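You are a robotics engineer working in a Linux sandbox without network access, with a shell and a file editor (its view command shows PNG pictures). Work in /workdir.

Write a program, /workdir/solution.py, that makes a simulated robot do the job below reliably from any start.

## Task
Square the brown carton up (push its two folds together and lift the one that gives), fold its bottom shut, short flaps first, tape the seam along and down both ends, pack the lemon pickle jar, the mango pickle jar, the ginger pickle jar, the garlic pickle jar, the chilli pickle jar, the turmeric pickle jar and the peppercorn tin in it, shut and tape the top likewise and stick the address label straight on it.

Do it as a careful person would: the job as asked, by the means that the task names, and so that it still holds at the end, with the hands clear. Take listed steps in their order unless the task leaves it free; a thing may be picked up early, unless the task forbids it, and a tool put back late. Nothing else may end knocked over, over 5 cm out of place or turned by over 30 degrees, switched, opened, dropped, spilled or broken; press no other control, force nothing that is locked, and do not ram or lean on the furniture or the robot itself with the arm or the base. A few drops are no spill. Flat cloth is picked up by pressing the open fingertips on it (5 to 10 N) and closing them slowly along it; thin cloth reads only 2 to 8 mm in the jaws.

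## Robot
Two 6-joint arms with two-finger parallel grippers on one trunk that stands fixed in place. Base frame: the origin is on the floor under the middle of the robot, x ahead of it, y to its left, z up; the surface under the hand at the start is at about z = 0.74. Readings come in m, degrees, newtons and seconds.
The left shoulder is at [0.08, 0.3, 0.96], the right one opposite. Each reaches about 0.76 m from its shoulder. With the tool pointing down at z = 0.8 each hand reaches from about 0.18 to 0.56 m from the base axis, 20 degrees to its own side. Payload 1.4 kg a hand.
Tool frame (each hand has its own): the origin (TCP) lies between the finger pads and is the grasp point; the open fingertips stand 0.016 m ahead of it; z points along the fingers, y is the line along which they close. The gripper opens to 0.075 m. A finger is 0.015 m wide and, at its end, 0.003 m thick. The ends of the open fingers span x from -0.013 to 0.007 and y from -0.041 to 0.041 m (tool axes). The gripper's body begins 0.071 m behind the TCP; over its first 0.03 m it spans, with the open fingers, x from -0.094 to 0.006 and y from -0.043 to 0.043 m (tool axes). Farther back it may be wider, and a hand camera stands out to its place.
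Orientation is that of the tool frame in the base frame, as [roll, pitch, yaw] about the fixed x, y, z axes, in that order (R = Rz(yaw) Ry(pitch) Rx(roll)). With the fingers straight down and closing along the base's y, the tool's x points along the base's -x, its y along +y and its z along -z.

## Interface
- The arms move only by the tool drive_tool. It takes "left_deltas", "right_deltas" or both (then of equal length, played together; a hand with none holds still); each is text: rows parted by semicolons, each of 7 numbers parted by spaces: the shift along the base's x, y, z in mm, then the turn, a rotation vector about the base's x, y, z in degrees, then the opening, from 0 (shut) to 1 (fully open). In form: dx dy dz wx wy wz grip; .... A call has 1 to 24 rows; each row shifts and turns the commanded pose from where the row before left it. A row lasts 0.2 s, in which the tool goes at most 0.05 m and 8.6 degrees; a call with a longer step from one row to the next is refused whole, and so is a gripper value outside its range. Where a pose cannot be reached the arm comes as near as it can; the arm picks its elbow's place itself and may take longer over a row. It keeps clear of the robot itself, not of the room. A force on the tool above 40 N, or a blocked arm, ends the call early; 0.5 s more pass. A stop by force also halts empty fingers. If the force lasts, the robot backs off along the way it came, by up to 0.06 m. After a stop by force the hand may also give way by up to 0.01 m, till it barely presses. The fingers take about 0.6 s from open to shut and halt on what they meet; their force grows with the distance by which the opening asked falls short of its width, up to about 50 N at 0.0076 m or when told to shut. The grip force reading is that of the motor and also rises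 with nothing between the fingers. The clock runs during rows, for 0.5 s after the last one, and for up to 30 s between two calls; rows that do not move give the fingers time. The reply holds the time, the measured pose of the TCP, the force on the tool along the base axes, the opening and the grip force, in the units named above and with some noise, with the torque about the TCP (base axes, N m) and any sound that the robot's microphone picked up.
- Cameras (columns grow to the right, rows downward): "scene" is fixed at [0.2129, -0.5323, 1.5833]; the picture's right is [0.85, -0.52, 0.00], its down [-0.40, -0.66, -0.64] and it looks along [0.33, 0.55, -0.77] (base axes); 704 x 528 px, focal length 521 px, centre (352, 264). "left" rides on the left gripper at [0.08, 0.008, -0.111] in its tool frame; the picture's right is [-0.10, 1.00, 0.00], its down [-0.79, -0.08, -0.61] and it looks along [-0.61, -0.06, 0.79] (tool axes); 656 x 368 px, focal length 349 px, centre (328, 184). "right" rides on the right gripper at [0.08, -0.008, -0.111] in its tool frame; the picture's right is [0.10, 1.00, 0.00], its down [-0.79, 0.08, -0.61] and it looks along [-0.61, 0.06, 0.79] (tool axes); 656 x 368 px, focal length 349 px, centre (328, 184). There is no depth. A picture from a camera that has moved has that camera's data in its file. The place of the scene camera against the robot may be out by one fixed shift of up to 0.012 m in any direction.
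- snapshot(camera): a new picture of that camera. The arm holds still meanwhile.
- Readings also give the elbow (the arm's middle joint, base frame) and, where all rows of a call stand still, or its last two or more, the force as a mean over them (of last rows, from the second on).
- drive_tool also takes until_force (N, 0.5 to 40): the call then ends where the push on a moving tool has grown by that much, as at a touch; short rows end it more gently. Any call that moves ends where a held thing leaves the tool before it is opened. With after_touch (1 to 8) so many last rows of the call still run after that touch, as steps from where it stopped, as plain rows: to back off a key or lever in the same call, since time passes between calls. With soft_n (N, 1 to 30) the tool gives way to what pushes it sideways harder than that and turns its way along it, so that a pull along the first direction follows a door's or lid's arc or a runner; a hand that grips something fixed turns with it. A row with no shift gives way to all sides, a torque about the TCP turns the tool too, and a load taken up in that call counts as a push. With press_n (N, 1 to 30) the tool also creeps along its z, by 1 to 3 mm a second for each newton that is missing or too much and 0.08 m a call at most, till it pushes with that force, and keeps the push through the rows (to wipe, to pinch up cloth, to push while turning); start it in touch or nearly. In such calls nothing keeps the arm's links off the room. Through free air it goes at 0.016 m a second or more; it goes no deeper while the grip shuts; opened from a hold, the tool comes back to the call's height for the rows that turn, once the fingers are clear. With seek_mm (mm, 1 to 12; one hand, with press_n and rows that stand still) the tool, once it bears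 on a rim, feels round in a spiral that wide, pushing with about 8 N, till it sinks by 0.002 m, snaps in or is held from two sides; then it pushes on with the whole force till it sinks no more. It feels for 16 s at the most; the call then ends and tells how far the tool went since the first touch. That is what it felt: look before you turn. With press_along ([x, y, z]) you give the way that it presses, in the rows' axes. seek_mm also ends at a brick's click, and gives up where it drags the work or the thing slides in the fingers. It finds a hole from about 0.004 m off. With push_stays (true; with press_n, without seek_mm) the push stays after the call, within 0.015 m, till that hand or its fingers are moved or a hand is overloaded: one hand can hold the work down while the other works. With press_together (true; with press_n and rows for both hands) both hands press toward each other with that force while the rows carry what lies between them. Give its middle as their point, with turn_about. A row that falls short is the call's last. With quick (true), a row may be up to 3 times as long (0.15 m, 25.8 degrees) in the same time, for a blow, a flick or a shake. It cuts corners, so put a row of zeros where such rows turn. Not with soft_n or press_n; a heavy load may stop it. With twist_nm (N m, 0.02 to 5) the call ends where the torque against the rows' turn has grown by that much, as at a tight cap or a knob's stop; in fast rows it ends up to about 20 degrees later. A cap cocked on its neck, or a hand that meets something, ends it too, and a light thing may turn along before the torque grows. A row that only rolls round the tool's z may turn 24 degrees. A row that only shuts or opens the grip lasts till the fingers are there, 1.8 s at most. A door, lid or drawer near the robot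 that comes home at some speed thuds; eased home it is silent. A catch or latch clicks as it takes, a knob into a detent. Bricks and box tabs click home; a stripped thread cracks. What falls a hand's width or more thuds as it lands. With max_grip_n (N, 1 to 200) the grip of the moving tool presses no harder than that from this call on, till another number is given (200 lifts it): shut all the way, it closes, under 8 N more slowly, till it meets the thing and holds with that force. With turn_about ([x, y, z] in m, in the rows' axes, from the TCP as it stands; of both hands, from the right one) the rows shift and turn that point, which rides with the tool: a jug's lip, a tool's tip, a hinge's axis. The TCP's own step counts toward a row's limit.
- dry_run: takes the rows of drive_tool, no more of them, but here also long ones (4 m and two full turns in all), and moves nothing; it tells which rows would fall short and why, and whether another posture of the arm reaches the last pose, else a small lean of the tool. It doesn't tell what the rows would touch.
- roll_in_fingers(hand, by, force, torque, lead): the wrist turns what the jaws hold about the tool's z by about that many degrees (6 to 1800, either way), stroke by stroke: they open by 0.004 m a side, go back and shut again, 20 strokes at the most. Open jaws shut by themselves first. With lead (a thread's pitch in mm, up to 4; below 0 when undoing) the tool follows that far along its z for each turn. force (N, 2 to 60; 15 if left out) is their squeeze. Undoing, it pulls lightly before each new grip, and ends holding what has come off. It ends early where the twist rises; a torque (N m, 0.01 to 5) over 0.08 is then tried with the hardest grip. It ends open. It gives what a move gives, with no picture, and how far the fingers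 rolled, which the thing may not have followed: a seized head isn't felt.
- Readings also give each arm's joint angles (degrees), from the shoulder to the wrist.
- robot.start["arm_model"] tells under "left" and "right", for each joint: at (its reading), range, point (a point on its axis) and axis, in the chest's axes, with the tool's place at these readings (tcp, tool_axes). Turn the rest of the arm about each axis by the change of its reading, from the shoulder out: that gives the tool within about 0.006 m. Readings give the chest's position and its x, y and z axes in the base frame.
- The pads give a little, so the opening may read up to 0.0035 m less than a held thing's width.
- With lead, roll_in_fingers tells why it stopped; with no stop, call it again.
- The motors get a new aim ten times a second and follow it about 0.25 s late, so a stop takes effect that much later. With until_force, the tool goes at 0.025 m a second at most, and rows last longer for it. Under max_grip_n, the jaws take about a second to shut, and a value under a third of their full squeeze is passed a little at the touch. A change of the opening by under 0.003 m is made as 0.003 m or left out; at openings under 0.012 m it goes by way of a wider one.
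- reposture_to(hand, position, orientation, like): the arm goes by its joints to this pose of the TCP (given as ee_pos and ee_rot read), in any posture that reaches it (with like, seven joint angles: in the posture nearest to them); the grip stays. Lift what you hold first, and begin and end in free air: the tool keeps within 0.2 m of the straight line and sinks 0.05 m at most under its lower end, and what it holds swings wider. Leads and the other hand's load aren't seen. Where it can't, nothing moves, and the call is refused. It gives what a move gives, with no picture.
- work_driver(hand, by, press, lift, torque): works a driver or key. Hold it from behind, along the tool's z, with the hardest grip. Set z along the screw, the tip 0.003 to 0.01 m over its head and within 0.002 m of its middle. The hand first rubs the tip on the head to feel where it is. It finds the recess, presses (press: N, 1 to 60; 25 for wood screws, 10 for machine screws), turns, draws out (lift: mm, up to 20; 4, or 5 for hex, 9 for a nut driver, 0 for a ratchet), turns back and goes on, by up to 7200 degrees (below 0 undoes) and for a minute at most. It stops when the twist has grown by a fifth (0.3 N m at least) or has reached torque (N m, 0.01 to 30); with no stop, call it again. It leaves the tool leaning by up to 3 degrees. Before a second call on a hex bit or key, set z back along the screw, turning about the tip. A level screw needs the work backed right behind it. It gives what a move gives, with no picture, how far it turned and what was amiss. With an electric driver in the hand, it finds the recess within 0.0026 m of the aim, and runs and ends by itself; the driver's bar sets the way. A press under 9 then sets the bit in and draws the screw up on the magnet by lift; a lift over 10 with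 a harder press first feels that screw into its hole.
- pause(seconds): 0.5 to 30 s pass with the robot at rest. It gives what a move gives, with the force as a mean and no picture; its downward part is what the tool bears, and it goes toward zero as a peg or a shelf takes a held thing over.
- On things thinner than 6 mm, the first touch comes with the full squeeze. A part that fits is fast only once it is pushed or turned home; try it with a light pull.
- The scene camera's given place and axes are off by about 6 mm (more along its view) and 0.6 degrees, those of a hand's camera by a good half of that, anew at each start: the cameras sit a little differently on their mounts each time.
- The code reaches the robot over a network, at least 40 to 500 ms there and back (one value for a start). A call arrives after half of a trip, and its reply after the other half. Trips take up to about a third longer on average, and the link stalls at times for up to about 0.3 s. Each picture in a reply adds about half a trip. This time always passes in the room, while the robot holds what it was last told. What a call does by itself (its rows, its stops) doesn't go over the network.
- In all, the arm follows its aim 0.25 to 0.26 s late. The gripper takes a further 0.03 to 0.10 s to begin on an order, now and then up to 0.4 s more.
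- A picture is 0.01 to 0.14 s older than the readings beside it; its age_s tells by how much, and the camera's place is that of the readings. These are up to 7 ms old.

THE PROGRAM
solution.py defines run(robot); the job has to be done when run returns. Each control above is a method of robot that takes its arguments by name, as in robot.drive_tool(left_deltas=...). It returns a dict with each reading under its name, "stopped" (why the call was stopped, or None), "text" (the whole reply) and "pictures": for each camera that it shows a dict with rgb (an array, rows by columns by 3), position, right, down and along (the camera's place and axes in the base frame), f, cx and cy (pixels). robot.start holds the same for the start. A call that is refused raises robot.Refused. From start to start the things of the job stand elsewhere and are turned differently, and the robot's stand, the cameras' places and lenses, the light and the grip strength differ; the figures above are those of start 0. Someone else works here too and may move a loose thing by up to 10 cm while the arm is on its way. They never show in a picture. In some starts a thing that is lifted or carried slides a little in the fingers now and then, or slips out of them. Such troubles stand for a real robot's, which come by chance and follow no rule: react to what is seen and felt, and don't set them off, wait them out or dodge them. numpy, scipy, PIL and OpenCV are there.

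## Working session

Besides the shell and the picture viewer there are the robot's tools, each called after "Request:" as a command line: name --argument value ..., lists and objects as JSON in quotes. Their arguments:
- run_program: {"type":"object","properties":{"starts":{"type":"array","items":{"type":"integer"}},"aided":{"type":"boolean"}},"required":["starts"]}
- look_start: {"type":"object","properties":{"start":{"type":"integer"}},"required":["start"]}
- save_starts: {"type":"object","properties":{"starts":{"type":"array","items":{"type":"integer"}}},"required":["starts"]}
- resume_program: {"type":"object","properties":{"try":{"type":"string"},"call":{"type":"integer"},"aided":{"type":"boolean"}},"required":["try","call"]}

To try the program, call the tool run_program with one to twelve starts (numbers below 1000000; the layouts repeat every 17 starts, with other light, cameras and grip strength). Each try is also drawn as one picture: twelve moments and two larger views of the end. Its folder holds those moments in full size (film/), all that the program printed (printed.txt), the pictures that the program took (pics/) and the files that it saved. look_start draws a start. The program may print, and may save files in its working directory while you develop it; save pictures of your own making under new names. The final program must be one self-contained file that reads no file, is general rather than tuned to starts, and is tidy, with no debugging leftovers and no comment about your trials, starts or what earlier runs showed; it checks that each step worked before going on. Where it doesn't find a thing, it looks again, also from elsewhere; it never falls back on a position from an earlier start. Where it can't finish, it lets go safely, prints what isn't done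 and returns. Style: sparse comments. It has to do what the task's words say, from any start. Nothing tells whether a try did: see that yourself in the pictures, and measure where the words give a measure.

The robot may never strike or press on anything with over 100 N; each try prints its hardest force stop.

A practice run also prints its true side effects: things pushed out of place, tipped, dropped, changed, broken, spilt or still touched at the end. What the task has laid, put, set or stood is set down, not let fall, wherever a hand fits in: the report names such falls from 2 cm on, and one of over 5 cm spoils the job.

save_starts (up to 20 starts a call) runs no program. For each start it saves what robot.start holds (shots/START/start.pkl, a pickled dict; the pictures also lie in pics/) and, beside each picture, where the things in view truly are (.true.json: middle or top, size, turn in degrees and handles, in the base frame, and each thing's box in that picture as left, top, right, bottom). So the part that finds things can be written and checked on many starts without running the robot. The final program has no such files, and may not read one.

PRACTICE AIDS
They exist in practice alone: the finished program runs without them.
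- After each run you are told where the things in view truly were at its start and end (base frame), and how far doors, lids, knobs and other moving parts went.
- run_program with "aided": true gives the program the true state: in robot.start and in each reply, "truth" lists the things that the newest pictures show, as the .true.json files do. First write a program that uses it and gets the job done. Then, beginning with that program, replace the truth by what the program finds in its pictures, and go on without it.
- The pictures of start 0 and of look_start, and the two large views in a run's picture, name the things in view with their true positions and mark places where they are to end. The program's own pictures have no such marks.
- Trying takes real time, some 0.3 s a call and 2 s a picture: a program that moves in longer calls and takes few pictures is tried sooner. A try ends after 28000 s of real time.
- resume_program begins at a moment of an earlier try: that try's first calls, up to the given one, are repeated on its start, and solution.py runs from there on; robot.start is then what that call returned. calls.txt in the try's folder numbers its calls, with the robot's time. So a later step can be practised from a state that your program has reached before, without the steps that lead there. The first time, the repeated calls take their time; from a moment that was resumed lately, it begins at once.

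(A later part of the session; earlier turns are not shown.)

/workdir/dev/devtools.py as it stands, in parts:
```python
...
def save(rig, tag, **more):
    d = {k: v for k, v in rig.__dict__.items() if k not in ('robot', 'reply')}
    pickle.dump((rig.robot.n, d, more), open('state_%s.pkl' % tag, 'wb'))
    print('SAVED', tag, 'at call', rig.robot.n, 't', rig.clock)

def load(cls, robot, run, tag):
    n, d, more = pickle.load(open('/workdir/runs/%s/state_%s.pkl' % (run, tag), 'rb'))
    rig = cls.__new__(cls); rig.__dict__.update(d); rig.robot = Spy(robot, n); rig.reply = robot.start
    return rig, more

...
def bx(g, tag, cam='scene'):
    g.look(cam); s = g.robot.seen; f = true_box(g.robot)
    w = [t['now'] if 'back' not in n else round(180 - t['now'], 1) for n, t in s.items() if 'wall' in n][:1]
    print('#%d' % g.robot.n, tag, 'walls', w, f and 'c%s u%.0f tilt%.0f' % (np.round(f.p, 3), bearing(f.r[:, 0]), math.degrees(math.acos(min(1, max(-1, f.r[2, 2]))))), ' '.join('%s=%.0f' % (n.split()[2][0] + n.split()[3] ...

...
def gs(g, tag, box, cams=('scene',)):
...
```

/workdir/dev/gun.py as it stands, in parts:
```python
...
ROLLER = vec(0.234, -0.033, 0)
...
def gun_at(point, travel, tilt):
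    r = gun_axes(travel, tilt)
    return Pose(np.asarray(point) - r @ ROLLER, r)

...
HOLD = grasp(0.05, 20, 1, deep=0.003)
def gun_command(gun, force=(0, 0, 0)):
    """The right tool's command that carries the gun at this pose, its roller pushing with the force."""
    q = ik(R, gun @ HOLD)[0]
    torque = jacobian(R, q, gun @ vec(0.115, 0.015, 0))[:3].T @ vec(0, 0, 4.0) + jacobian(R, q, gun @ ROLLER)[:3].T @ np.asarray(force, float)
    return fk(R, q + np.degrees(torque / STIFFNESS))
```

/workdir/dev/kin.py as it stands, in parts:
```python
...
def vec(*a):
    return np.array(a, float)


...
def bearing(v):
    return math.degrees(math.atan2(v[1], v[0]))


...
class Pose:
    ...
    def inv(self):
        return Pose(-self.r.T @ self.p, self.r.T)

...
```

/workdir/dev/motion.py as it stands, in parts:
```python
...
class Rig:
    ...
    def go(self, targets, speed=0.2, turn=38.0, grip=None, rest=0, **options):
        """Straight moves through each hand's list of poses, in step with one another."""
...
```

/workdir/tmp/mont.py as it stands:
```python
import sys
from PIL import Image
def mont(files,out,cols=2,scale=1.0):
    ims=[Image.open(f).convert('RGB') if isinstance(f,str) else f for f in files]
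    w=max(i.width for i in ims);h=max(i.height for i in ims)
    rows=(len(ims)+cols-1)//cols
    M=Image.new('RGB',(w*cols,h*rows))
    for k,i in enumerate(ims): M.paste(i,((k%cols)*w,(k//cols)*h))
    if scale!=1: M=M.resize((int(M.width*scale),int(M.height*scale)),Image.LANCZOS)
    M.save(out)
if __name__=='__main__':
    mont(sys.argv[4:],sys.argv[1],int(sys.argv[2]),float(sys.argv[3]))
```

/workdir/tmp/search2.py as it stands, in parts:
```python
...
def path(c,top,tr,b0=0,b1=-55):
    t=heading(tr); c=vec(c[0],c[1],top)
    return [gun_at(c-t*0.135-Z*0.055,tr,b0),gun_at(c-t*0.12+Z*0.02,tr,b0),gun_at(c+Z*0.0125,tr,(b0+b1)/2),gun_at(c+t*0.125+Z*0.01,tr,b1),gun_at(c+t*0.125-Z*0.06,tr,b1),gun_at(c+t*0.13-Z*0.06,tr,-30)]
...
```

```bash
cd /workdir; cat dev/motion.py dev/gun.py dev/box.py
```

```text
from kin import *
import re


class Trouble(Exception):
    pass


class Camera:
    def __init__(self, shot, pose=None):
        self.rgb = shot['rgb']
        self.f, self.cx, self.cy = shot['f'], shot['cx'], shot['cy']
        axes = np.column_stack([shot['right'], shot['down'], shot['along']])
        self.pose = pose or Pose(shot['position'], Rotation.from_matrix(axes).as_matrix())

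    def project(self, pts):
        c = (np.asarray(pts, float) - self.pose.p) @ self.pose.r
        z = np.maximum(c[..., 2], 1e-4)
        return np.stack([self.cx + self.f * c[..., 0] / z, self.cy + self.f * c[..., 1] / z], -1) - 0.5

    def rays(self, uv):
        uv = np.asarray(uv, float) + 0.5
        d = np.stack([(uv[..., 0] - self.cx) / self.f, (uv[..., 1] - self.cy) / self.f, np.ones(uv.shape[:-1])], -1)
        return d @ self.pose.r.T

    def on_plane(self, uv, z):
        d = self.rays(uv)
        return self.pose.p + d * ((z - self.pose.p[2]) / d[..., 2])[..., None]


class Rig:
    """Both arms: readings, the commanded poses and motion along paths."""

    def __init__(self, robot):
        self.robot = robot
        self.pose, self.q, self.force, self.moment, self.width, self.squeeze = {}, {}, {}, {}, {}, {}
        self.read(robot.start)
        self.aim = dict(self.pose)
        self.grip = {h: min(1.0, self.width[h] / 0.0745) for h in (L, R)}

    def read(self, reply):
        self.reply = reply
        if 'clock' not in reply:
            return
        self.clock = reply['clock']
        for h in (L, R):
            self.pose[h] = Pose(reply[h + '_ee_pos'], Rotation.from_euler('xyz', reply[h + '_ee_rot'], degrees=True).as_matrix())
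            self.q[h] = joints_from_reading(h, reply[h + '_joint angles'])
            self.force[h] = np.array(reply.get(h + '_mean force', reply[h + '_wrist_force']), float)
            self.moment[h] = np.array(reply[h + '_moment'], float)
            self.width[h] = reply[h + '_width']
            self.squeeze[h] = reply[h + '_gripper_force']

    def call(self, name, **args):
        reply = getattr(self.robot, name)(**args)
        self.read(reply)
        return reply

    def look(self, camera):
        return Camera(self.call('snapshot', camera=camera)['pictures'][camera])

    def play(self, paths, **options):
        """Plays lists of (pose, grip), one entry a row; returns why it stopped, or None."""
        n = max(len(p) for p in paths.values())
        paths = {h: list(p) + [p[-1]] * (n - len(p)) for h, p in paths.items()}
        for h, path in paths.items():
            for pose, _ in path:
                q, margin = ik(h, pose)
                if margin < 0:
                    raise Trouble('the %s hand cannot reach %s %s' % (h, pose, np.round(q)))
        for i in range(0, n, 24):
            args, part = {}, {h: [(self.aim[h], self.grip[h])] + path[i:i + 24] for h, path in paths.items()}
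            for h, path in part.items():
                rows = []
                for (at, _), (pose, grip) in zip(path, path[1:]):
                    step = np.r_[(pose.p - at.p) * 1000, np.degrees(rlog(pose.r @ at.r.T))]
                    rows.append(' '.join('%.3f' % v for v in step) + ' %.4f' % grip)
                args[h + '_deltas'] = ';'.join(rows)
            reply = self.call('drive_tool', **args, **options)
            row = re.search(r'row (\d+)', reply['stopped'] or '')
            for h, path in part.items():
                self.aim[h], self.grip[h] = path[-1]
                if row:
                    k = min(int(row.group(1)), len(path) - 1)
                    a, b = path[k - 1][0], path[k][0]
                    d = b.p - a.p
                    t = (self.pose[h].p - a.p) @ d / (d @ d) if d @ d > 1e-8 else 1.0
                    self.aim[h] = Pose(a.p + t * d, a.toward(b, min(1.0, max(0.0, t))).r)
                    self.grip[h] = path[k][1]
                if np.linalg.norm(self.aim[h].p - self.pose[h].p) > 0.012 and reply['stopped']:
                    self.aim[h] = self.pose[h]
            if reply['stopped']:
                return reply['stopped']
            for key, text in reply.items():
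                if 'hand out of reach' in key:
                    short = re.findall(r'short by ([\d.]+) m and ([\d.]+) deg', str(text))
                    if any(float(m) > 0.012 or float(deg) > 10 for m, deg in short):
                        raise Trouble(key)
        return None

    def place(self, hand, pose):
        """Goes to a pose given outright, which also brings the commanded pose back in step."""
        self.call('reposture_to', hand=hand, position=[float(v) for v in pose.p],
                  orientation=[float(v) for v in Rotation.from_matrix(pose.r).as_euler('xyz', degrees=True)],
                  like=[float(v) for v in reading_from_joints(hand, ik(hand, pose)[0])])
        self.aim[hand] = pose

    def go(self, targets, speed=0.2, turn=38.0, grip=None, rest=0, **options):
        """Straight moves through each hand's list of poses, in step with one another."""
        targets = {h: [t] if isinstance(t, Pose) else list(t) for h, t in targets.items()}
        legs = max(len(t) for t in targets.values())
        paths = {h: [] for h in targets}
        grips = {h: (grip or {}).get(h, self.grip[h]) for h in targets}
        at = {h: self.aim[h] for h in targets}
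        for k in range(legs):
            to = {h: t[min(k, len(t) - 1)] for h, t in targets.items()}
            n = max(1, max(math.ceil(max(np.linalg.norm(to[h].p - at[h].p) / speed, angle_between(to[h].r, at[h].r) / turn) / 0.2 - 1e-6) for h in to))
            for h in to:
                paths[h] += [(at[h].toward(to[h], (i + 1) / n), grips[h]) for i in range(n)]
            at = to
        for h in paths:
            paths[h] += [paths[h][-1]] * rest
        return self.play(paths, **options)

    def swing(self, targets, grip=None, speed=0.22, **options):
        """Moves through each hand's list of poses with the joints turning evenly."""
        paths = {}
        for h, poses in targets.items():
            g = (grip or {}).get(h, self.grip[h])
            q, paths[h] = ik(h, self.aim[h])[0], []
            for pose in [poses] if isinstance(poses, Pose) else poses:
                to = ik(h, pose)[0]
                fine = [fk(h, q + (to - q) * t) for t in np.linspace(0, 1, 25)]
                worst = max(max(np.linalg.norm(a.p - b.p) / speed, angle_between(a.r, b.r) / 41.0) for a, b in zip(fine, fine[1:]))
                n = max(1, math.ceil(worst * 24 / 0.2), math.ceil(np.abs(to - q).max() / 12))
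                paths[h] += [(fk(h, q + (to - q) * (i + 1) / n), g) for i in range(n)]
                q = to
        return self.play(paths, **options)

    def jaws(self, grips, **options):
        return self.play({h: [(self.aim[h], g)] for h, g in grips.items()}, **options)
from kin import *
ROLLER = vec(0.234, -0.033, 0)
ROLLER_R = 0.0125

def gun_axes(travel, tilt):
    t = heading(travel); b = math.radians(tilt)
    gx = -Z * math.cos(b) + t * math.sin(b); gy = -(t * math.cos(b) + Z * math.sin(b))
    return np.column_stack([gx, gy, np.cross(gx, gy)])

def gun_at(point, travel, tilt):
    r = gun_axes(travel, tilt)
    return Pose(np.asarray(point) - r @ ROLLER, r)

def grasp(along, slant, reverse, side=1, deep=0.002):
    """The tool's pose in the gun's frame."""
    s = math.radians(slant)
    return Pose((along, 0, -side * deep), tool_axes(vec(math.sin(s), 0, -side * math.cos(s)), X if reverse else -X))

def gun_balls(g):
    b = [(x, 0, 0, 0.018) for x in (-0.045, -0.015, 0.015, 0.05)]
    b += [(0.128 + 0.03 * math.cos(a), 0.025 + 0.03 * math.sin(a), 0, 0.032) for a in np.arange(6) * math.pi / 3]
    b += [(0.2, -0.015, 0, 0.03), (0.234, -0.033, 0.014, 0.016), (0.234, -0.033, -0.014, 0.016)]
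    b = np.array(b)
    return np.column_stack([g @ b[:, :3], b[:, 3]])

HOLD = grasp(0.05, 20, 1, deep=0.003)


def gun_command(gun, force=(0, 0, 0)):
    """The right tool's command that carries the gun at this pose, its roller pushing with the force."""
    q = ik(R, gun @ HOLD)[0]
    torque = jacobian(R, q, gun @ vec(0.115, 0.015, 0))[:3].T @ vec(0, 0, 4.0) + jacobian(R, q, gun @ ROLLER)[:3].T @ np.asarray(force, float)
    return fk(R, q + np.degrees(torque / STIFFNESS))
from kin import *
HALF_L, HALF_W, WALL, FLAP = 0.11, 0.08, 0.096, 0.08


def hand_axes(toward, lean, spin=0.0):
    return down(toward, lean) @ rot(Z, spin)


def tipped(tube, spot, n=9, bend=26.0, skew=48.0):
    """The left tool's poses that stand the lying tube (x along its axis) on its far end at the spot."""
    hinge = vec(-WALL / 2, 0.03, HALF_W - 0.002)
    flat = Pose(hinge + vec(-0.058, 0, 0), tool_axes(heading(-skew), heading(90 - skew)))
    bent = flat.turned(rot(Y, bend), hinge)
    y0, y1 = bearing(tube.r[:, 0]), bearing(spot.r[:, 0]) - 90
    out = []
    for t in np.linspace(0, 1, n + 1):
        a = math.radians(90 * t)
        p = tube.p + (spot.p - tube.p) * t
        p[2] = TABLE + (FLAP + WALL / 2) * math.sin(a) + HALF_W * math.cos(a) + (0.012 if t else 0)
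        last = Pose(p, rot(Z, y0 + (y1 - y0) * t) @ rot(Y, 90 * t))
        out.append(last @ bent)
    last = last.shifted(-0.014 * Z)
    return tube @ flat.turned(rot(Y, bend)), out, [last @ bent, last @ flat]


def on_flap(box, out, angle, reach, along=0.0, off=0.003):
    """A point on a flap's outer face; `out` is its wall's normal in the box's frame, whose origin is the rim's middle."""
    out = np.asarray(out, float)
    a = math.radians(angle)
    hinge = out * (HALF_L - 0.002) - 0.004 * Z if out[0] else out * (HALF_W - 0.002)
    return box @ (hinge + reach * (Z * math.cos(a) - out * math.sin(a)) + off * (out * math.cos(a) + Z * math.sin(a)) + along * np.abs(np.cross(Z, out)))
```

```bash
cd /workdir; cat dev/plan.py dev/job.py dev/devtools.py dev/shape.py; cat solution.py
```

```text
from kin import *
from shape import *
from box import *

ENDS, SIDES = (X, -X), (Y, -Y)
TRUNK = (Pose((0.045, 0, 0.86)), vec(0.115, 0.48, 0.03))
TOP = (Pose((0.5, 0, TABLE - 0.5)), vec(0.3, 1.0, 0.5))


def flap_frame(box, out, angle):
    """A flap's frame: origin mid-hinge, x along the hinge, y toward its free edge, z out of its outer face."""
    out, a = np.asarray(out, float), math.radians(angle)
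    hinge = out * (HALF_L - 0.002) - 0.004 * Z if out[0] else out * (HALF_W - 0.002)
    up, normal = Z * math.cos(a) - out * math.sin(a), out * math.cos(a) + Z * math.sin(a)
    return box @ Pose(hinge, np.column_stack([np.cross(up, normal), up, normal]))


def panels(box, angles):
    """Blocks (frame, half sizes) of the walls and of the upper flaps at the given angles: +x, -x, +y, -y."""
    depth = box.p[2] - TABLE
    blocks = []
    for out, angle in zip(ENDS + SIDES, angles):
        half = HALF_W if out[0] else HALF_L
        blocks.append((flap_frame(box, out, 0) @ Pose((0, -depth / 2, 0)), vec(half, depth / 2, 0.002)))
        blocks.append((flap_frame(box, out, angle) @ Pose((0, FLAP / 2, 0)), vec(half, FLAP / 2, 0.002)))
    return blocks


def beyond(point, normal):
    """The half space on the far side of an upright plane, as a block."""
    n = unit(normal)
    return Pose(np.asarray(point, float) + n, np.column_stack([n, np.cross(Z, n), Z])), vec(1, 2, 2)


def clearance(points, radii, blocks):
    least = np.full(points.shape[:-2], 1.0)
    for frame, half in blocks:
        d = np.abs((points - frame.p) @ frame.r) - half
        least = np.minimum(least, (np.linalg.norm(np.maximum(d, 0), axis=-1) + np.minimum(d.max(-1), 0) - radii).min(-1))
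    return least


TURNS = np.array([hand_axes(toward, lean, spin) for lean in (0, 12, 24, 36, 48, 60, 72)
                  for toward in (np.arange(0, 360, 15 if lean > 20 else 30) if lean else [0]) for spin in range(0, 360, 15)])


def choose(hand, steps, opening=0.0, tip=(-0.003, 0, 0.016), turns=TURNS, bend=26.0, spare=0.028, report=None):
    """Tool poses that bring a point of the tool to each step's point with the hand clear of that step's blocks."""
    balls = hand_balls(Pose(), opening)
    back = np.maximum(0.016 - balls[:, 2], 0)
    balls, back = balls[back > spare], back[back > spare]
    room = np.clip(back * 0.3, 0.006, 0.022)
    offsets = np.einsum('kij,nj->kni', turns, balls[:, :3] - tip)
    alive, scores = np.arange(len(turns)), []
    for point, blocks in steps:
        score = np.full(len(turns), -9.0)
        free = np.minimum(clearance(point + offsets, balls[:, 3] + room, blocks + [TRUNK, TOP]), 0) / 0.015 + 1
        for k in np.flatnonzero(free > 0):
            score[k] = min(free[k], ik(hand, Pose(point - turns[k] @ tip, turns[k]))[1] / 22)
        scores.append(score)
    keep = [np.flatnonzero(s > min(0.2, s.max() - 0.3)) for s in scores]
    cost, trail = (1 - scores[0][keep[0]]) ** 2, []
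    for a, b, s in zip(keep, keep[1:], scores[1:]):
        turn = np.degrees(np.arccos(np.clip((turns[b].reshape(-1, 9) @ turns[a].reshape(-1, 9).T - 1) / 2, -1, 1)))
        total = cost + 0.03 * (turn / bend) ** 2 + 5.0 * (turn > bend)
        trail.append(total.argmin(1))
        cost = total.min(1) + (1 - s[b]) ** 2
    picks = [int(cost.argmin())]
    for t in trail[::-1]:
        picks.append(int(t[picks[-1]]))
    picks = [k[i] for k, i in zip(keep, picks[::-1])]
    if report is not None:
        report.append([round(float(s[k]), 2) for s, k in zip(scores, picks)])
    return [Pose(point - turns[k] @ tip, turns[k]) for (point, _), k in zip(steps, picks)]


def describe(box, pose):
    z = box.r.T @ pose.r[:, 2]
    x = box.r.T @ pose.r[:, 0]
    return '(to%4.0f ln%3.0f cam%4.0f)' % (bearing(z), math.degrees(math.acos(-z[2])), bearing(x))


def route(hand, start, goal, blocks, other, opening, held=None):
    """Poses to swing through from start to goal, lifted over what is in the way; None if there is no clear way."""
    def room(q):
        pose = fk(hand, q)
        balls = np.vstack([hand_balls(pose, opening), arm_balls(hand, pose)[5:]])
        if held is not None:
            balls = np.vstack([balls, np.column_stack([pose @ held[:, :3], held[:, 3]])])
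        return min(float(clearance(balls[:, :3], balls[:, 3], blocks + [TRUNK, TOP])), gap(balls, other))

    def clear(a, b):
        key = (tuple(a), tuple(b))
        if key not in known:
            ts = np.linspace(0, 1, 3 + int(np.abs(b - a).max() / 6))
            known[key] = all(room(q) > min(0.02, near[0] + 0.1 * np.linalg.norm(fk(hand, q).p - start.p), near[1] + 0.1 * np.linalg.norm(fk(hand, q).p - goal.p))
                             for q in a + (b - a) * ts[1:-1, None])
        return known[key]

    def lifts(pose, q):
        out = [(0, q)]
        for dz in (0.05, 0.1, 0.16):
            up, margin = ik(hand, pose.shifted(dz * Z))
            if margin > 5:
                out.append((dz, up))
        return out + [(0.007 * d, q - vec(0, d, 0, 0, 0, 0)) for d in (12, 24, 36) if q[1] - d > -45]

    qa, qb = ik(hand, start)[0], ik(hand, goal)[0]
    near, known = (room(qa) - 0.003, room(qb) - 0.003), {}
    for _, a, b in sorted(((da + db, a, b) for da, a in lifts(start, qa) for db, b in lifts(goal, qb)), key=lambda c: c[0]):
        if (a is qa or clear(qa, a)) and (b is qb or clear(b, qb)) and clear(a, b):
            return [fk(hand, q) for q in (a, b) if q is not qa and q is not qb] + [goal]
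    return None
from motion import *
from plan import *
from gun import *


class Job(Rig):
    blocks = {}
    held = {}

    def travel(self, targets, grip=None):
        paths = {}
        for h, goal in targets.items():
            o = R if h == L else L
            opening = 0.075 * max(self.grip[h], (grip or {}).get(h, 0))
            paths[h] = route(h, self.aim[h], goal, list(self.blocks.values()), all_balls(o, targets.get(o, self.aim[o]), 0.075), opening, self.held.get(h))
            if paths[h] is None:
                raise Trouble('no clear way for the %s hand' % h)
        return self.swing(paths, grip)

    def tip(self, hand):
        return self.pose[hand] @ vec(-0.003, 0, 0.016)

    def fold(self, box, flaps, end, force, reach=0.066, step=16.0, report=None):
        """Each hand's fingertip turns its flap, never far ahead of where the flaps have got to."""
        def felt(h):
            p = flap_frame(box, flaps[h][0], 0).inv() @ self.tip(h)
            r = math.hypot(p[1], p[2])
            return math.degrees(math.atan2(-p[2], p[1]) + math.asin(min(1.0, 0.004 / r))), r

        now = {h: felt(h)[0] for h in flaps}
        push = {h: 0.0 for h in flaps}
        bias = {h: (self.aim[h].p - self.pose[h].p) * Z for h in flaps}
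        for _ in range(18):
            aim = min(end, min(now.values()) + step)
            targets, wanted = {}, {}
            for h, (out, along, axes) in flaps.items():
                turn = max(0.0, aim - now[h])
                wanted[h] = reach - min(0.015, 0.0005 * (now[h] - min(now.values())))
                point = flap_frame(box, out, now[h] + turn / 4) @ vec(along, wanted[h], 0.004 - wanted[h] * math.radians(0.75 * turn))
                need = max(0.0, force(now[h] + turn) + push[h])
                pose = eased(h, tip_pose(point, axes(now[h] + turn)), 14)
                targets[h] = loaded(h, pose, -need * flap_frame(box, out, now[h] + turn / 3).r[:, 2]).shifted(bias[h])
            self.go(targets, speed=0.1)
            for h, (out, along, axes) in flaps.items():
                now[h], r = felt(h)
                push[h] = float(np.clip(push[h] + 0.1 * (aim - now[h]), -4, 5))
                bias[h] = bias[h] + 0.7 * np.clip(wanted[h] - r, -0.01, 0.01) * flap_frame(box, out, now[h]).r[:, 1]
            if report:
                report(aim, now, push)
            if aim >= end and min(now.values()) > end - 7:
                return True
        return False
import pickle, os, time, sys
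import numpy as np
from kin import *
np.set_printoptions(precision=4, suppress=True, linewidth=170)

class Spy:
    """Development wrapper: numbers calls, logs replies."""
    def __init__(self, robot, n=0):
        self._r = robot; self.n = n; self.start = robot.start; self.Refused = robot.Refused; self.truth = {}
        self.log = open('log.pkl', 'ab'); self.hook = None
        self._t(robot.start)
    def _t(self, r):
        self.seen = {t['name']: t for t in r.get('truth', [])}
        self.truth.update(self.seen)
    def __getattr__(self, name):
        def f(**a):
            try:
                r = getattr(self._r, name)(**a)
            except self.Refused as e:
                print('REFUSED', name, e); raise
            self.n += 1
            self._t(r)
            rr = {k: v for k, v in r.items() if k != 'pictures'}
            rr['cams'] = {c: {k: v for k, v in p.items() if k != 'rgb'} for c, p in r.get('pictures', {}).items()}
            pickle.dump((self.n, name, a, rr), self.log); self.log.flush()
            extra = {k: v for k, v in r.items() if not any(k.endswith(s) for s in ('_ee_pos','_ee_rot','_wrist_force','_moment','_width','_gripper_force','_joint angles','_elbow','mean force',"z of")) and k not in ('text','truth','pictures','clock','chest position','chest axes','taken','stopped')}
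            extra = {k: v for k, v in extra.items() if not k.startswith('stop')}
            st = r.get('stopped')
            if st and 'as much as was asked' in st: st = None
            if st or extra: print('  [%d %s] %s %s' % (self.n, name, (st or '')[:150], str(extra)[:250] if extra else ''))
            return r
        return f

def show(rig, tag='', hands=(L, R)):
    for h in hands:
        e = rig.pose[h].p - rig.aim[h].p
        print('#%d t%.0f %s %s p%s err%s %.1fdeg F%s M%s w%.4f g%.1f' % (rig.robot.n, rig.clock, tag, h[0], np.round(rig.pose[h].p, 4), np.round(e * 1000, 1), angle_between(rig.pose[h].r, rig.aim[h].r), np.round(rig.force[h],1), np.round(rig.moment[h],2), rig.width[h], rig.squeeze[h]))

def cart(spy):
    s = ''
    for n, t in spy.seen.items():
        if n == 'brown carton': s += ' C%s yaw%s tilt%s' % (t['centre'], t['yaw'], t['tilt'])
        elif 'now' in t: s += ' %s=%s' % (n.replace('brown carton ', '').replace(' flap', '').replace(' ','_'), t['now'])
    return s

def save(rig, tag, **more):
    d = {k: v for k, v in rig.__dict__.items() if k not in ('robot', 'reply')}
    pickle.dump((rig.robot.n, d, more), open('state_%s.pkl' % tag, 'wb'))
    print('SAVED', tag, 'at call', rig.robot.n, 't', rig.clock)

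def load(cls, robot, run, tag):
    n, d, more = pickle.load(open('/workdir/runs/%s/state_%s.pkl' % (run, tag), 'rb'))
    rig = cls.__new__(cls); rig.__dict__.update(d); rig.robot = Spy(robot, n); rig.reply = robot.start
    return rig, more

def ang(g, tag, cam='scene'):
    g.look(cam); s = g.robot.seen
    w = [t['now'] if 'back' not in n else round(180 - t['now'], 1) for n, t in s.items() if 'wall' in n][:1]
    c = s.get('brown carton', {})
    print(tag, 'walls', w, c.get('centre'), c.get('yaw'), c.get('tilt'), ' '.join('%s=%s' % (n.split()[2][0] + n.split()[3][0], t['now']) for n, t in sorted(s.items()) if 'flap' in n))

_PIV = {'front bottom': (0, -0.078, -0.048), 'back bottom': (0, 0.078, -0.048), 'left bottom': (0.108, 0, -0.044), 'right bottom': (-0.108, 0, -0.044),
        'front top': (0, -0.078, 0.048), 'back top': (0, 0.078, 0.048), 'left top': (0.108, 0, 0.044), 'right top': (-0.108, 0, 0.044)}

def true_box(spy):
    """Carton frame: x toward the left wall, y toward the back wall, z toward the top."""
    a, b = [], []
    for k, p in _PIV.items():
        t = spy.seen.get('brown carton %s flap' % k)
        if t: a.append(p); b.append(t['pivot'])
    a, b = np.array(a), np.array(b)
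    if len(a) < 3: return None
    r = Rotation.align_vectors(b - b.mean(0), a - a.mean(0))[0].as_matrix()
    return Pose(b.mean(0) - r @ a.mean(0), r)

def true_rim(spy):
    """Frame at the middle of the upper rim, x along the seam to the left."""
    f = true_box(spy)
    u = f.r[:, 0] * np.sign(f.r[1, 0])
    return Pose(f.p + Z * 0.048, rot(Z, bearing(u)))

def bx(g, tag, cam='scene'):
    g.look(cam); s = g.robot.seen; f = true_box(g.robot)
    w = [t['now'] if 'back' not in n else round(180 - t['now'], 1) for n, t in s.items() if 'wall' in n][:1]
    print('#%d' % g.robot.n, tag, 'walls', w, f and 'c%s u%.0f tilt%.0f' % (np.round(f.p, 3), bearing(f.r[:, 0]), math.degrees(math.acos(min(1, max(-1, f.r[2, 2]))))), ' '.join('%s=%.0f' % (n.split()[2][0] + n.split()[3][0], t['now']) for n, t in sorted(s.items()) if 'flap' in n), [n for n in s if 'tape' in n and 'gun' not in n] or '')

def rim_now(g, end='bottom'):
    """Rim frame from the true flap pivots (looks with the scene camera)."""
    g.look('scene'); s = g.robot.seen
    fl = {n.split()[2]: t for n, t in s.items() if 'flap' in n}
    long = next(t for k, t in fl.items() if k in ('front', 'back'))
    u = np.array(long['axis']); u = u * np.sign(u[1]); u[2] = 0; u = unit(u)
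    if 'front' in fl and 'back' in fl: c = (np.array(fl['front']['pivot']) + fl['back']['pivot']) / 2
    elif 'left' in fl and 'right' in fl: c = (np.array(fl['left']['pivot']) + fl['right']['pivot']) / 2
    else: c = true_box(g.robot).p
    c[2] = true_box(g.robot).p[2] + 0.048
    return Pose(c, rot(Z, bearing(u)))

def gs(g, tag, box, cams=('scene',)):
    from gun import HOLD, ROLLER
    m = g.pose[R] @ HOLD.inv(); loc = box.r.T @ m.r
    names = set()
    for c in cams:
        g.look(c); names |= {n for n in g.robot.seen if 'tape' in n and 'gun' not in n}
    s = g.robot.seen; f = true_box(g.robot)
    print('#%d' % g.robot.n, tag, 'roller', np.round(box.inv() @ (m @ ROLLER), 3), 'beta %.0f roll %.0f yaw %.0f' % (math.degrees(math.atan2(loc[0, 0], -loc[2, 0])), math.degrees(math.asin(loc[2, 2])), math.degrees(math.asin(loc[0, 2]))),
          'F', np.round(box.r.T @ g.force[R]), f and np.round(box.inv() @ f.p, 3), ' '.join('%s=%.0f' % (n.split()[2][0] + n.split()[3][0], t['now']) for n, t in sorted(s.items()) if 'flap' in n and ('front' in n or 'back' in n)), names or '')
from kin import *
import functools


@functools.lru_cache(None)
def _finger_balls(opening):
    balls = []
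    for side in (-1, 1):
        for back, reach, rib in ((0.002, 0.008, 0.003), (0.015, 0.014, 0.005), (0.03, 0.023, 0.008), (0.045, 0.035, 0.012), (0.06, 0.052, 0.016), (0.078, 0.08, 0.02)):
            r = rib / 2 + 0.001
            for x in np.linspace(0.007 - r, -reach + r, 2 + int(reach / 0.02)):
                balls.append((x, side * (opening / 2 + rib / 2), 0.016 - back, r))
    return balls


_BODY = [(x, y, -0.086, 0.016) for x in (-0.009, -0.044, -0.079) for y in (-0.03, 0, 0.03)]
_BODY += [(-0.044, 0, z, 0.036) for z in (-0.11, -0.14, -0.166)]
_BODY += [(0.02, 0, -0.11, 0.008), (0.045, 0, -0.11, 0.008), (0.08, 0, -0.111, 0.02)]


def hand_balls(pose, opening):
    """Balls (x, y, z, radius) that cover the gripper and its camera."""
    b = np.array(_finger_balls(round(opening, 3)) + _BODY)
    return np.column_stack([pose @ b[:, :3], b[:, 3]])


def arm_balls(hand, pose):
    _, p, axes = chain(hand, ik(hand, pose)[0])
    balls = [(*(p[1] + (p[2] - p[1]) * t), 0.045) for t in (0.3, 0.55, 0.8, 1.0)]
    balls += [(*(p[2] + (p[3] - p[2]) * t), 0.04) for t in (0.25, 0.5, 0.75)]
    return np.array(balls + [(*p[3], 0.045), (*(p[3] + p[4]) / 2, 0.045), (*p[4], 0.045), (*(p[4] + 0.06 * axes[4]), 0.04)])


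def all_balls(hand, pose, opening=0.0):
    return np.vstack([hand_balls(pose, opening), arm_balls(hand, pose)])


def gap(a, b):
    return (np.linalg.norm(a[:, None, :3] - b[None, :, :3], axis=2) - a[:, None, 3] - b[None, :, 3]).min()


def box_gap(balls, frame, low, high):
    p = frame.inv() @ balls[:, :3]
    d = np.maximum(np.asarray(low) - p, p - np.asarray(high))
    return (np.linalg.norm(np.maximum(d, 0), axis=1) + np.minimum(d.max(1), 0) - balls[:, 3]).min()


def trunk_gap(balls):
    return box_gap(balls, Pose(), (-0.07, -0.48, 0.83), (0.16, 0.48, 0.89))
import sys; sys.path.insert(0,'/workdir/dev')
from job import *
from devtools import *
def run(robot):
    g,m=load(Job,robot,'043_start6','off'); box=m['box']; seam=bearing(box.r[:,0])
    bias=vec(0,-0.005,0)
    def roller(): return box.inv()@(g.pose[R]@HOLD.inv()@ROLLER)
    def at(x,z,beta,F=(0,0,0),speed=0.05,tag='',cams=(),rest=0):
        g.go({R:gun_command(gun_at(box@(vec(x,0,z)+bias),seam,beta),box.r@vec(*F))},speed=speed,turn=25,rest=rest)
        bias[1]-=0.6*roller()[1]
        gs(g,tag,box,cams); return roller()
    at(-0.136,-0.04,3,(5,0,0),tag='touch')
    at(-0.136,-0.012,3,(5,0,1),tag='wall')
    z=-0.012
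    for k in range(10):
        z+=0.005; p=at(-0.136,z,3,(4,0,1),tag='climb')
        if p[0]>-0.127: break
    p=at(-0.125,0.016,0,(0,0,-5),tag='press',cams=('scene',))
    at(-0.09,0.017,-5,(0,0,-5),tag='top')
    at(-0.05,0.017,-10,(0,0,-5),tag='top',cams=('scene',))
    save(g,'top',box=box)
    side=tip_pose(box@vec(0.03,-0.058,0.004),hand_axes(seam+148,55,0))
    g.go({L:g.pose[L].shifted(0.03*Z)},speed=0.15); bx(g,'released')
    g.go({L:side.shifted(0.025*Z)},grip={L:0}); g.go({L:loaded(L,side,-15*Z)},speed=0.08); bx(g,'side'); print(box.inv()@g.tip(L))
    at(-0.01,0.017,-25,(0,0,-5),tag='top')
    at(0.03,0.017,-40,(0,0,-5),tag='top',cams=('scene',))
    at(0.07,0.017,-55,(0,0,-5),tag='top',cams=('scene',L))
    save(g,'end',box=box,bias=bias)
```

```bash
cd /workdir; tail -n 22 runs/045_start6/printed.txt | cut -c1-220; cat tmp/m.sh; ls runs/045_start6/pics | tail -n 8; cat dev/viz.py dev/layouts.py | cut -c1-260
```

```text
#214 climb roller [-0.136 -0.004 -0.014] beta 3 roll -0 yaw -0 F [-3.  2. -8.] [-0.     0.001 -0.048] bb=88 fb=91 ft=-2 
#215 climb roller [-0.136 -0.002 -0.01 ] beta 3 roll -0 yaw -0 F [-4. -2. -6.] [-0.     0.001 -0.048] bb=88 fb=91 ft=-2 
#216 climb roller [-0.136 -0.001 -0.006] beta 3 roll -0 yaw -0 F [-4. -1. -7.] [-0.     0.001 -0.048] bb=88 fb=91 ft=-2 
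#217 climb roller [-0.136 -0.001 -0.001] beta 3 roll -0 yaw -0 F [-3. -1. -7.] [-0.     0.001 -0.048] bb=88 fb=91 ft=-2 
#218 climb roller [-0.128 -0.001  0.012] beta 4 roll -1 yaw -0 F [-4. -1. -4.] [-0.     0.001 -0.048] bb=89 fb=91 ft=-2 
#219 climb roller [-0.092  0.011  0.015] beta 9 roll 1 yaw -3 F [ 0. -1. -7.] [-0.     0.001 -0.048] bb=89 fb=91 ft=-2 
#221 press roller [-0.094  0.011  0.01 ] beta 6 roll 2 yaw -2 F [-3. -2.  7.] [ 0.     0.001 -0.048] bb=89 fb=91 ft=-2 
  [222 drive_tool]  {'heard': 'rip'}
#222 top roller [-0.082 -0.005  0.016] beta -3 roll 1 yaw -0 F [-1. -1.  4.] [ 0.    -0.    -0.048] bb=91 fb=91 ft=-3 
  [223 drive_tool]  {'heard': 'rip'}
#224 top roller [-0.052 -0.011  0.02 ] beta -10 roll -1 yaw 0 F [-2. -4.  5.] [ 0.    -0.001 -0.048] bb=91 fb=91 
SAVED top at call 224 t 323.6
#226 released walls [90.0] c[ 0.463 -0.045  0.869] u127 tilt180 bb=91 fb=91 lb=100 rb=100 
#229 side walls [90.0] c[ 0.462 -0.045  0.869] u127 tilt180 bb=91 fb=91 lb=100 rb=100 
[ 0.0223 -0.0668  0.0043]
  [230 drive_tool]  {'heard': 'rip, rip'}
#230 top roller [-0.014 -0.006  0.026] beta -25 roll -2 yaw 1 F [-1. -1.  1.] [-0.     0.    -0.048] bb=91 fb=91 
  [231 drive_tool]  {'heard': 'rip'}
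#232 top roller [0.025 0.005 0.028] beta -40 roll -1 yaw 1 F [-2.  1.  3.] [ 0.     0.001 -0.048] bb=91 fb=91 
  [233 drive_tool]  {'heard': 'rip'}
#235 top roller [0.055 0.01  0.028] beta -57 roll 0 yaw 1 F [-6.  5.  2.] [ 0.     0.002 -0.048] bb=91 fb=91 
SAVED end at call 235 t 339.2
#!/bin/bash
# usage: m.sh run cols scale idx...  (idx = indices into sorted pics excluding 000_)
run=$(ls -d /workdir/runs/$1*); cols=$2; sc=$3; shift 3
python - "$run" "$cols" "$sc" "$@" <<'P'
import sys,glob
sys.path.insert(0,'/workdir/tmp')
from mont import mont
run=sys.argv[1]
fs=sorted(f for f in glob.glob(run+'/pics/*.png') if '/000_' not in f)
sel=[fs[int(i)] for i in sys.argv[4:]] or fs
print(len(fs),[f.split('/')[-1] for f in sel])
mont(sel,'/workdir/tmp/m.png',int(sys.argv[2]),float(sys.argv[3]))
P
286_scene.json
286_scene.png
289_scene.json
289_scene.png
291_scene.json
291_scene.png
292_left.json
292_left.png
import json,sys,pickle
sys.path.insert(0,'/workdir/tmp')
from motion import *
from PIL import Image,ImageDraw
from mont import mont
np.set_printoptions(precision=4,suppress=True,linewidth=170)
def cam(path):
    path=path.replace('.png','')
    j=json.load(open(path+'.json'));j['rgb']=np.array(Image.open(path+'.png').convert('RGB'))
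    return Camera(j)
def ortho(c,x0,x1,y0,y1,z,res=0.0005,grid=0.02,gamma=0.7):
    xs=np.arange(x1,x0,-res);ys=np.arange(y1,y0,-res)
    P=np.stack([xs[:,None]+0*ys,ys+0*xs[:,None],np.full((len(xs),len(ys)),z)],-1)
    uv=c.project(P).astype(np.float32)
    im=cv2.remap(c.rgb,uv[...,0],uv[...,1],cv2.INTER_CUBIC)
    im=Image.fromarray((255*(im/255.)**gamma).astype(np.uint8));d=ImageDraw.Draw(im,'RGBA')
    if grid:
        for x in np.arange(np.ceil(x0/grid)*grid,x1,grid): d.line([(0,(x1-x)/res),(im.width,(x1-x)/res)],fill=(0,255,255,70));d.text((0,(x1-x)/res),'%.2f'%x,fill=(0,0,255,255))
        for y in np.arange(np.ceil(y0/grid)*grid,y1,grid): d.line([((y1-y)/res,0),((y1-y)/res,im.height)],fill=(0,255,255,70));d.text(((y1-y)/res,0),'%.2f'%y,fill=(0,0,255,255))
    return im
def log(run):
    out=[];f=open('/workdir/runs/%s/log.pkl'%run,'rb')
    while True:
        try: out.append(pickle.load(f))
        except EOFError: return out
import json,glob,math,numpy as np
def layout(s):
    T={}
    for f in sorted(glob.glob('/workdir/shots/%d/pics/*.true.json'%s)+glob.glob('/workdir/shots/%d/*.true.json'%s)):
        j=json.load(open(f)); j=j if isinstance(j,list) else j.get('things',j)
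        for t in j: T.setdefault(t['name'],t)
    return T
```

View /workdir/tmp/m.png

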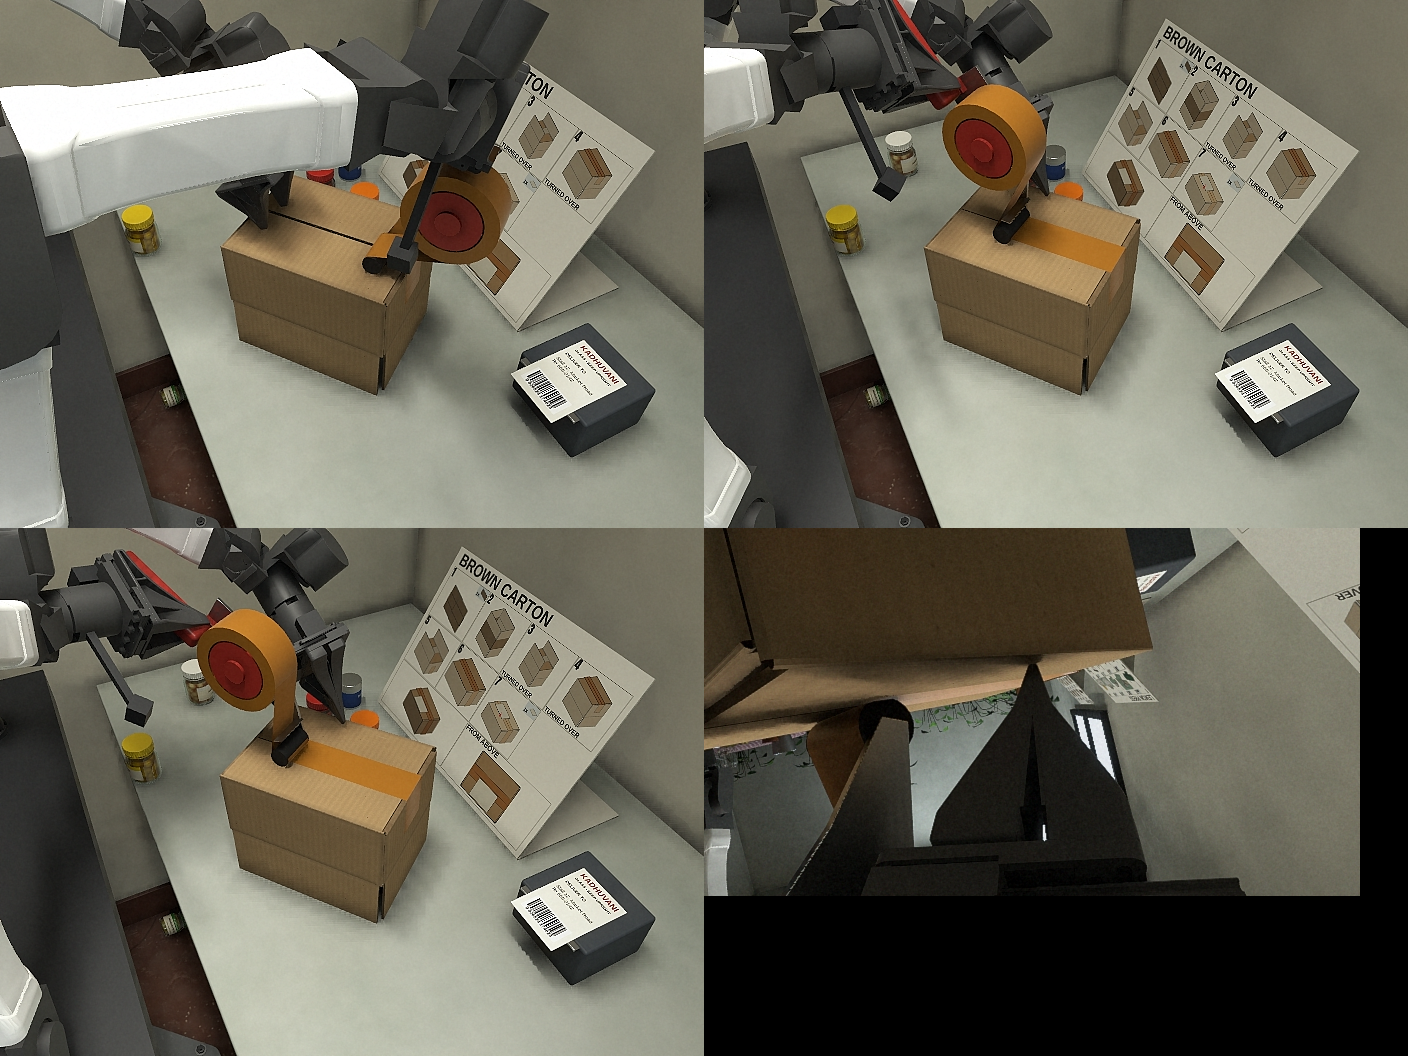

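```bash
cd /workdir; cat > solution.py <<'E'
import sys; sys.path.insert(0,'/workdir/dev')
from job import *
from devtools import *
def run(robot):
    g,m=load(Job,robot,'045_start6','end'); box=m['box']; seam=bearing(box.r[:,0]); bias=m['bias']
    def roller(): return box.inv()@(g.pose[R]@HOLD.inv()@ROLLER)
    def at(x,z,beta,F=(0,0,0),speed=0.05,tag='',cams=(),rest=0):
        g.go({R:gun_command(gun_at(box@(vec(x,0,z)+bias),seam,beta),box.r@vec(*F))},speed=speed,turn=25,rest=rest)
        bias[1]-=0.35*roller()[1]
        gs(g,tag,box,cams); return roller()
    bx(g,'start')
    x=0.07
    for k in range(9):
        x+=0.008; p=at(x,0.022,-58,(0,0,-5),tag='edge')
        if p[2]<0.019: break
    gs(g,'over',box,('scene',))
    xw=p[0]+0.004
    at(xw,0.0,-58,(-4,0,-1),tag='corner',cams=('scene',))
    at(xw,-0.015,-58,(-5,0,0),tag='wall')
    at(xw,-0.03,-58,(-5,0,0),tag='wall')
    at(xw,-0.04,-58,(-5,0,0),tag='wall',cams=('scene',L))
    save(g,'down',box=box,bias=bias,xw=xw)
    for b in (-50,-42,-34):
        at(xw,-0.04,b,(-5,0,0),tag='tilt',cams=('scene',) if b==-34 else ())
E
```

```text
(no output)
```

Request:
resume_program --try "045_start6" --call 235 --aided true

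```text
start 6: the program ran to its end; ended at 362 s after 22 calls; force stops 0; side effects: pc mango on the floor; pc gun is still touched; pc carton back is still touched; pc mango was dropped, not set down; picture: runs/046_start6/film.png
truly, at the start (base frame, m): brown carton middle [0.435, 0.03, 0.742], turned -90.0 degrees; lemon pickle jar middle [0.26, 0.24, 0.775], turned -124.0 degrees; brown carton inside top [0.393, 0.03, 0.823], turned -90.0 degrees; mango pickle jar middle [0.376, 0.186, 0.775], turned -51.0 degrees; ginger pickle jar middle [0.609, 0.344, 0.775], turned -44.0 degrees; garlic pickle jar middle [0.402, 0.403, 0.775], turned 85.0 degrees; chilli pickle jar middle [0.565, 0.22, 0.775], turned 149.0 degrees; turmeric pickle jar middle [0.604, 0.131, 0.775], turned -24.0 degrees; peppercorn tin middle [0.643, 0.263, 0.766], turned 78.0 degrees; address label middle [0.65, -0.31, 0.815], turned -90.0 degrees; brown carton back bottom flap middle [0.346, -0.13, 0.751], turned to 0.0 degrees (shut 90.0, open 0.0); brown carton front bottom flap middle [0.346, 0.03, 0.742], turned to 0.0 degrees (shut 90.0, open 0.0); brown carton left bottom flap middle [0.35, 0.06, 0.748], turned to 0.0 degrees (shut 90.0, open 0.0); brown carton right bottom flap middle [0.35, -0.16, 0.745], turned to -0.0 degrees (shut 90.0, open 0.0); brown carton back wall middle [0.435, -0.13, 0.751], turned to 178.0 degrees (shut 90.0, open 0.0); brown carton left wall middle [0.435, 0.06, 0.748], turned to 2.0 degrees (shut 90.0, open 0.0)
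truly, at the end (base frame, m): brown carton middle [0.386, -0.104, 0.868], turned -53.0 degrees; lemon pickle jar middle [0.26, 0.24, 0.775], turned -124.0 degrees; brown carton inside top [0.451, -0.054, 0.911], turned -53.0 degrees; mango pickle jar middle [0.23, 0.473, 0.025], turned -90.0 degrees; garlic pickle jar middle [0.402, 0.403, 0.775], turned 85.0 degrees; chilli pickle jar middle [0.565, 0.22, 0.775], turned 149.0 degrees; turmeric pickle jar middle [0.604, 0.131, 0.775], turned -24.0 degrees; address label middle [0.65, -0.31, 0.815], turned -90.0 degrees; brown carton back wall middle [0.516, -0.004, 0.869], turned to 90.0 degrees (shut 90.0, open 0.0); red tape gun middle [0.494, -0.071, 1.07], turned -58.0 degrees; brown carton back bottom flap middle [0.483, -0.029, 0.916], turned to 90.9 degrees (shut 90.0, open 0.0); brown carton left bottom flap middle [0.407, 0.003, 0.906], turned to 99.4 degrees (shut 90.0, open 0.0); brown carton back top flap middle [0.519, -0.002, 0.78], turned to -5.7 degrees (shut 90.0, open 0.0); brown carton left wall middle [0.383, 0.035, 0.869], turned to 90.0 degrees (shut 90.0, open 0.0); brown carton left top flap middle [0.384, 0.034, 0.784], turned to 1.0 degrees (shut 90.0, open 0.0); brown carton front bottom flap middle [0.418, -0.079, 0.916], turned to 90.8 degrees (shut 90.0, open 0.0)
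truly, parts that move: brown carton back bottom flap turns from 90 (shut) to 0 (open) degrees: 0 at the start, 0 to 90.9 on the way, 90.9 at the end; brown carton front bottom flap turns from 90 (shut) to 0 (open) degrees: 0 at the start, 0 to 90.9 on the way, 90.8 at the end; brown carton left bottom flap turns from 90 (shut) to 0 (open) degrees: 0 at the start, 0 to 99.5 on the way, 99.4 at the end; brown carton right bottom flap turns from 90 (shut) to 0 (open) degrees: -0 at the start, -0 to 99.9 on the way, 99.7 at the end; brown carton back wall turns from 90 (shut) to 0 (open) degrees: 178 at the start, 90 to 178 on the way, 90 at the end; brown carton left wall turns from 90 (shut) to 0 (open) degrees: 2 at the start, 2 to 90 on the way, 90 at the end; brown carton right wall turns from 90 (shut) to 0 (open) degrees: 90 at the start, 90 to 90 on the way, 90 at the end; brown carton front top flap turns from 90 (shut) to 0 (open) degrees: -2.2 at the start, -2.9 to 8 on the way, 8 at the end
    0.002 -0.048] bb=91 fb=91 
  [241 drive_tool]  {'right hand out of reach, approached as far as the arm can': 'row 1 (row 1: the arm would meet the other arm; short by 0.008 m and 0.0 degrees)'}
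#241 edge roller [0.055 0.009 0.028] beta -57 roll -0 yaw 2 F [-3.  3.  1.] [ 0.     0.002 -0.048] bb=91 fb=91 
  [242 drive_tool]  {'right hand out of reach, approached as far as the arm can': 'row 1 (row 1: the arm would meet the other arm; short by 0.009 m and 0.0 degrees)'}
#242 edge roller [0.055 0.009 0.028] beta -57 roll -0 yaw 1 F [-2.  3.  2.] [ 0.     0.002 -0.048] bb=91 fb=91 
  [243 drive_tool]  {'right hand out of reach, approached as far as the arm can': 'row 1 (row 1: the arm would meet the other arm; short by 0.008 m and 0.0 degrees)'}
#243 edge roller [0.055 0.009 0.028] beta -57 roll -0 yaw 1 F [-3.  3.  1.] [ 0.     0.002 -0.048] bb=91 fb=91 
  [244 drive_tool]  {'right hand out of reach, approached as far as the arm can': 'row 1 (row 1: the arm would meet the other arm; short by 0.009 m and 0.0 degrees)'}
#244 edge roller [0.055 0.009 0.028] beta -57 roll -0 yaw 1 F [-3.  3.  1.] [ 0.     0.002 -0.048] bb=91 fb=91 
  [245 drive_tool]  {'right hand out of reach, approached as far as the arm can': 'row 1 (row 1: the arm would meet the other arm; short by 0.009 m and 0.0 degrees)'}
#245 edge roller [0.055 0.009 0.028] beta -57 roll -0 yaw 1 F [-2.  2.  2.] [ 0.     0.002 -0.048] bb=91 fb=91 
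#246 over roller [0.055 0.009 0.028] beta -57 roll -0 yaw 1 F [-2.  2.  2.] [-0.     0.002 -0.048] bb=91 fb=91 
  [247 drive_tool]  {'heard': 'rip, rip'}
#248 corner roller [-0.053  0.016  0.03 ] beta -61 roll 0 yaw 5 F [ 3. -5.  2.] [-0.001  0.002 -0.048] bb=91 fb=91 
  [249 drive_tool]  {'heard': 'rip'}
#249 wall roller [-0.059  0.016  0.029] beta -62 roll -0 yaw 6 F [0. 4. 0.] [-0.001  0.002 -0.048] bb=91 fb=91 
#250 wall roller [-0.065  0.012  0.029] beta -64 roll -1 yaw 6 F [2. 5. 4.] [-0.001  0.003 -0.048] bb=91 fb=91 
  [251 drive_tool]  {'heard': 'rip'}
#253 wall roller [-0.074  0.009  0.027] beta -65 roll -1 yaw 7 F [2. 1. 6.] [ 0.001  0.014 -0.048] bb=91 bt=-6 fb=91 
SAVED down at call 253 t 356.8
#254 tilt roller [-0.085  0.004  0.028] beta -59 roll -2 yaw 8 F [1. 1. 2.] [ 0.001  0.014 -0.048] bb=91 bt=-6 fb=91 
#255 tilt roller [-0.093 -0.004  0.027] beta -52 roll -3 yaw 8 F [1. 2. 3.] [ 0.001  0.014 -0.048] bb=91 bt=-6 fb=91 
#257 tilt roller [-0.098 -0.012  0.028] beta -44 roll -5 yaw 8 F [-1.  4.  1.] [ 0.002  0.013 -0.049] bb=91 bt=-6 fb=91
```

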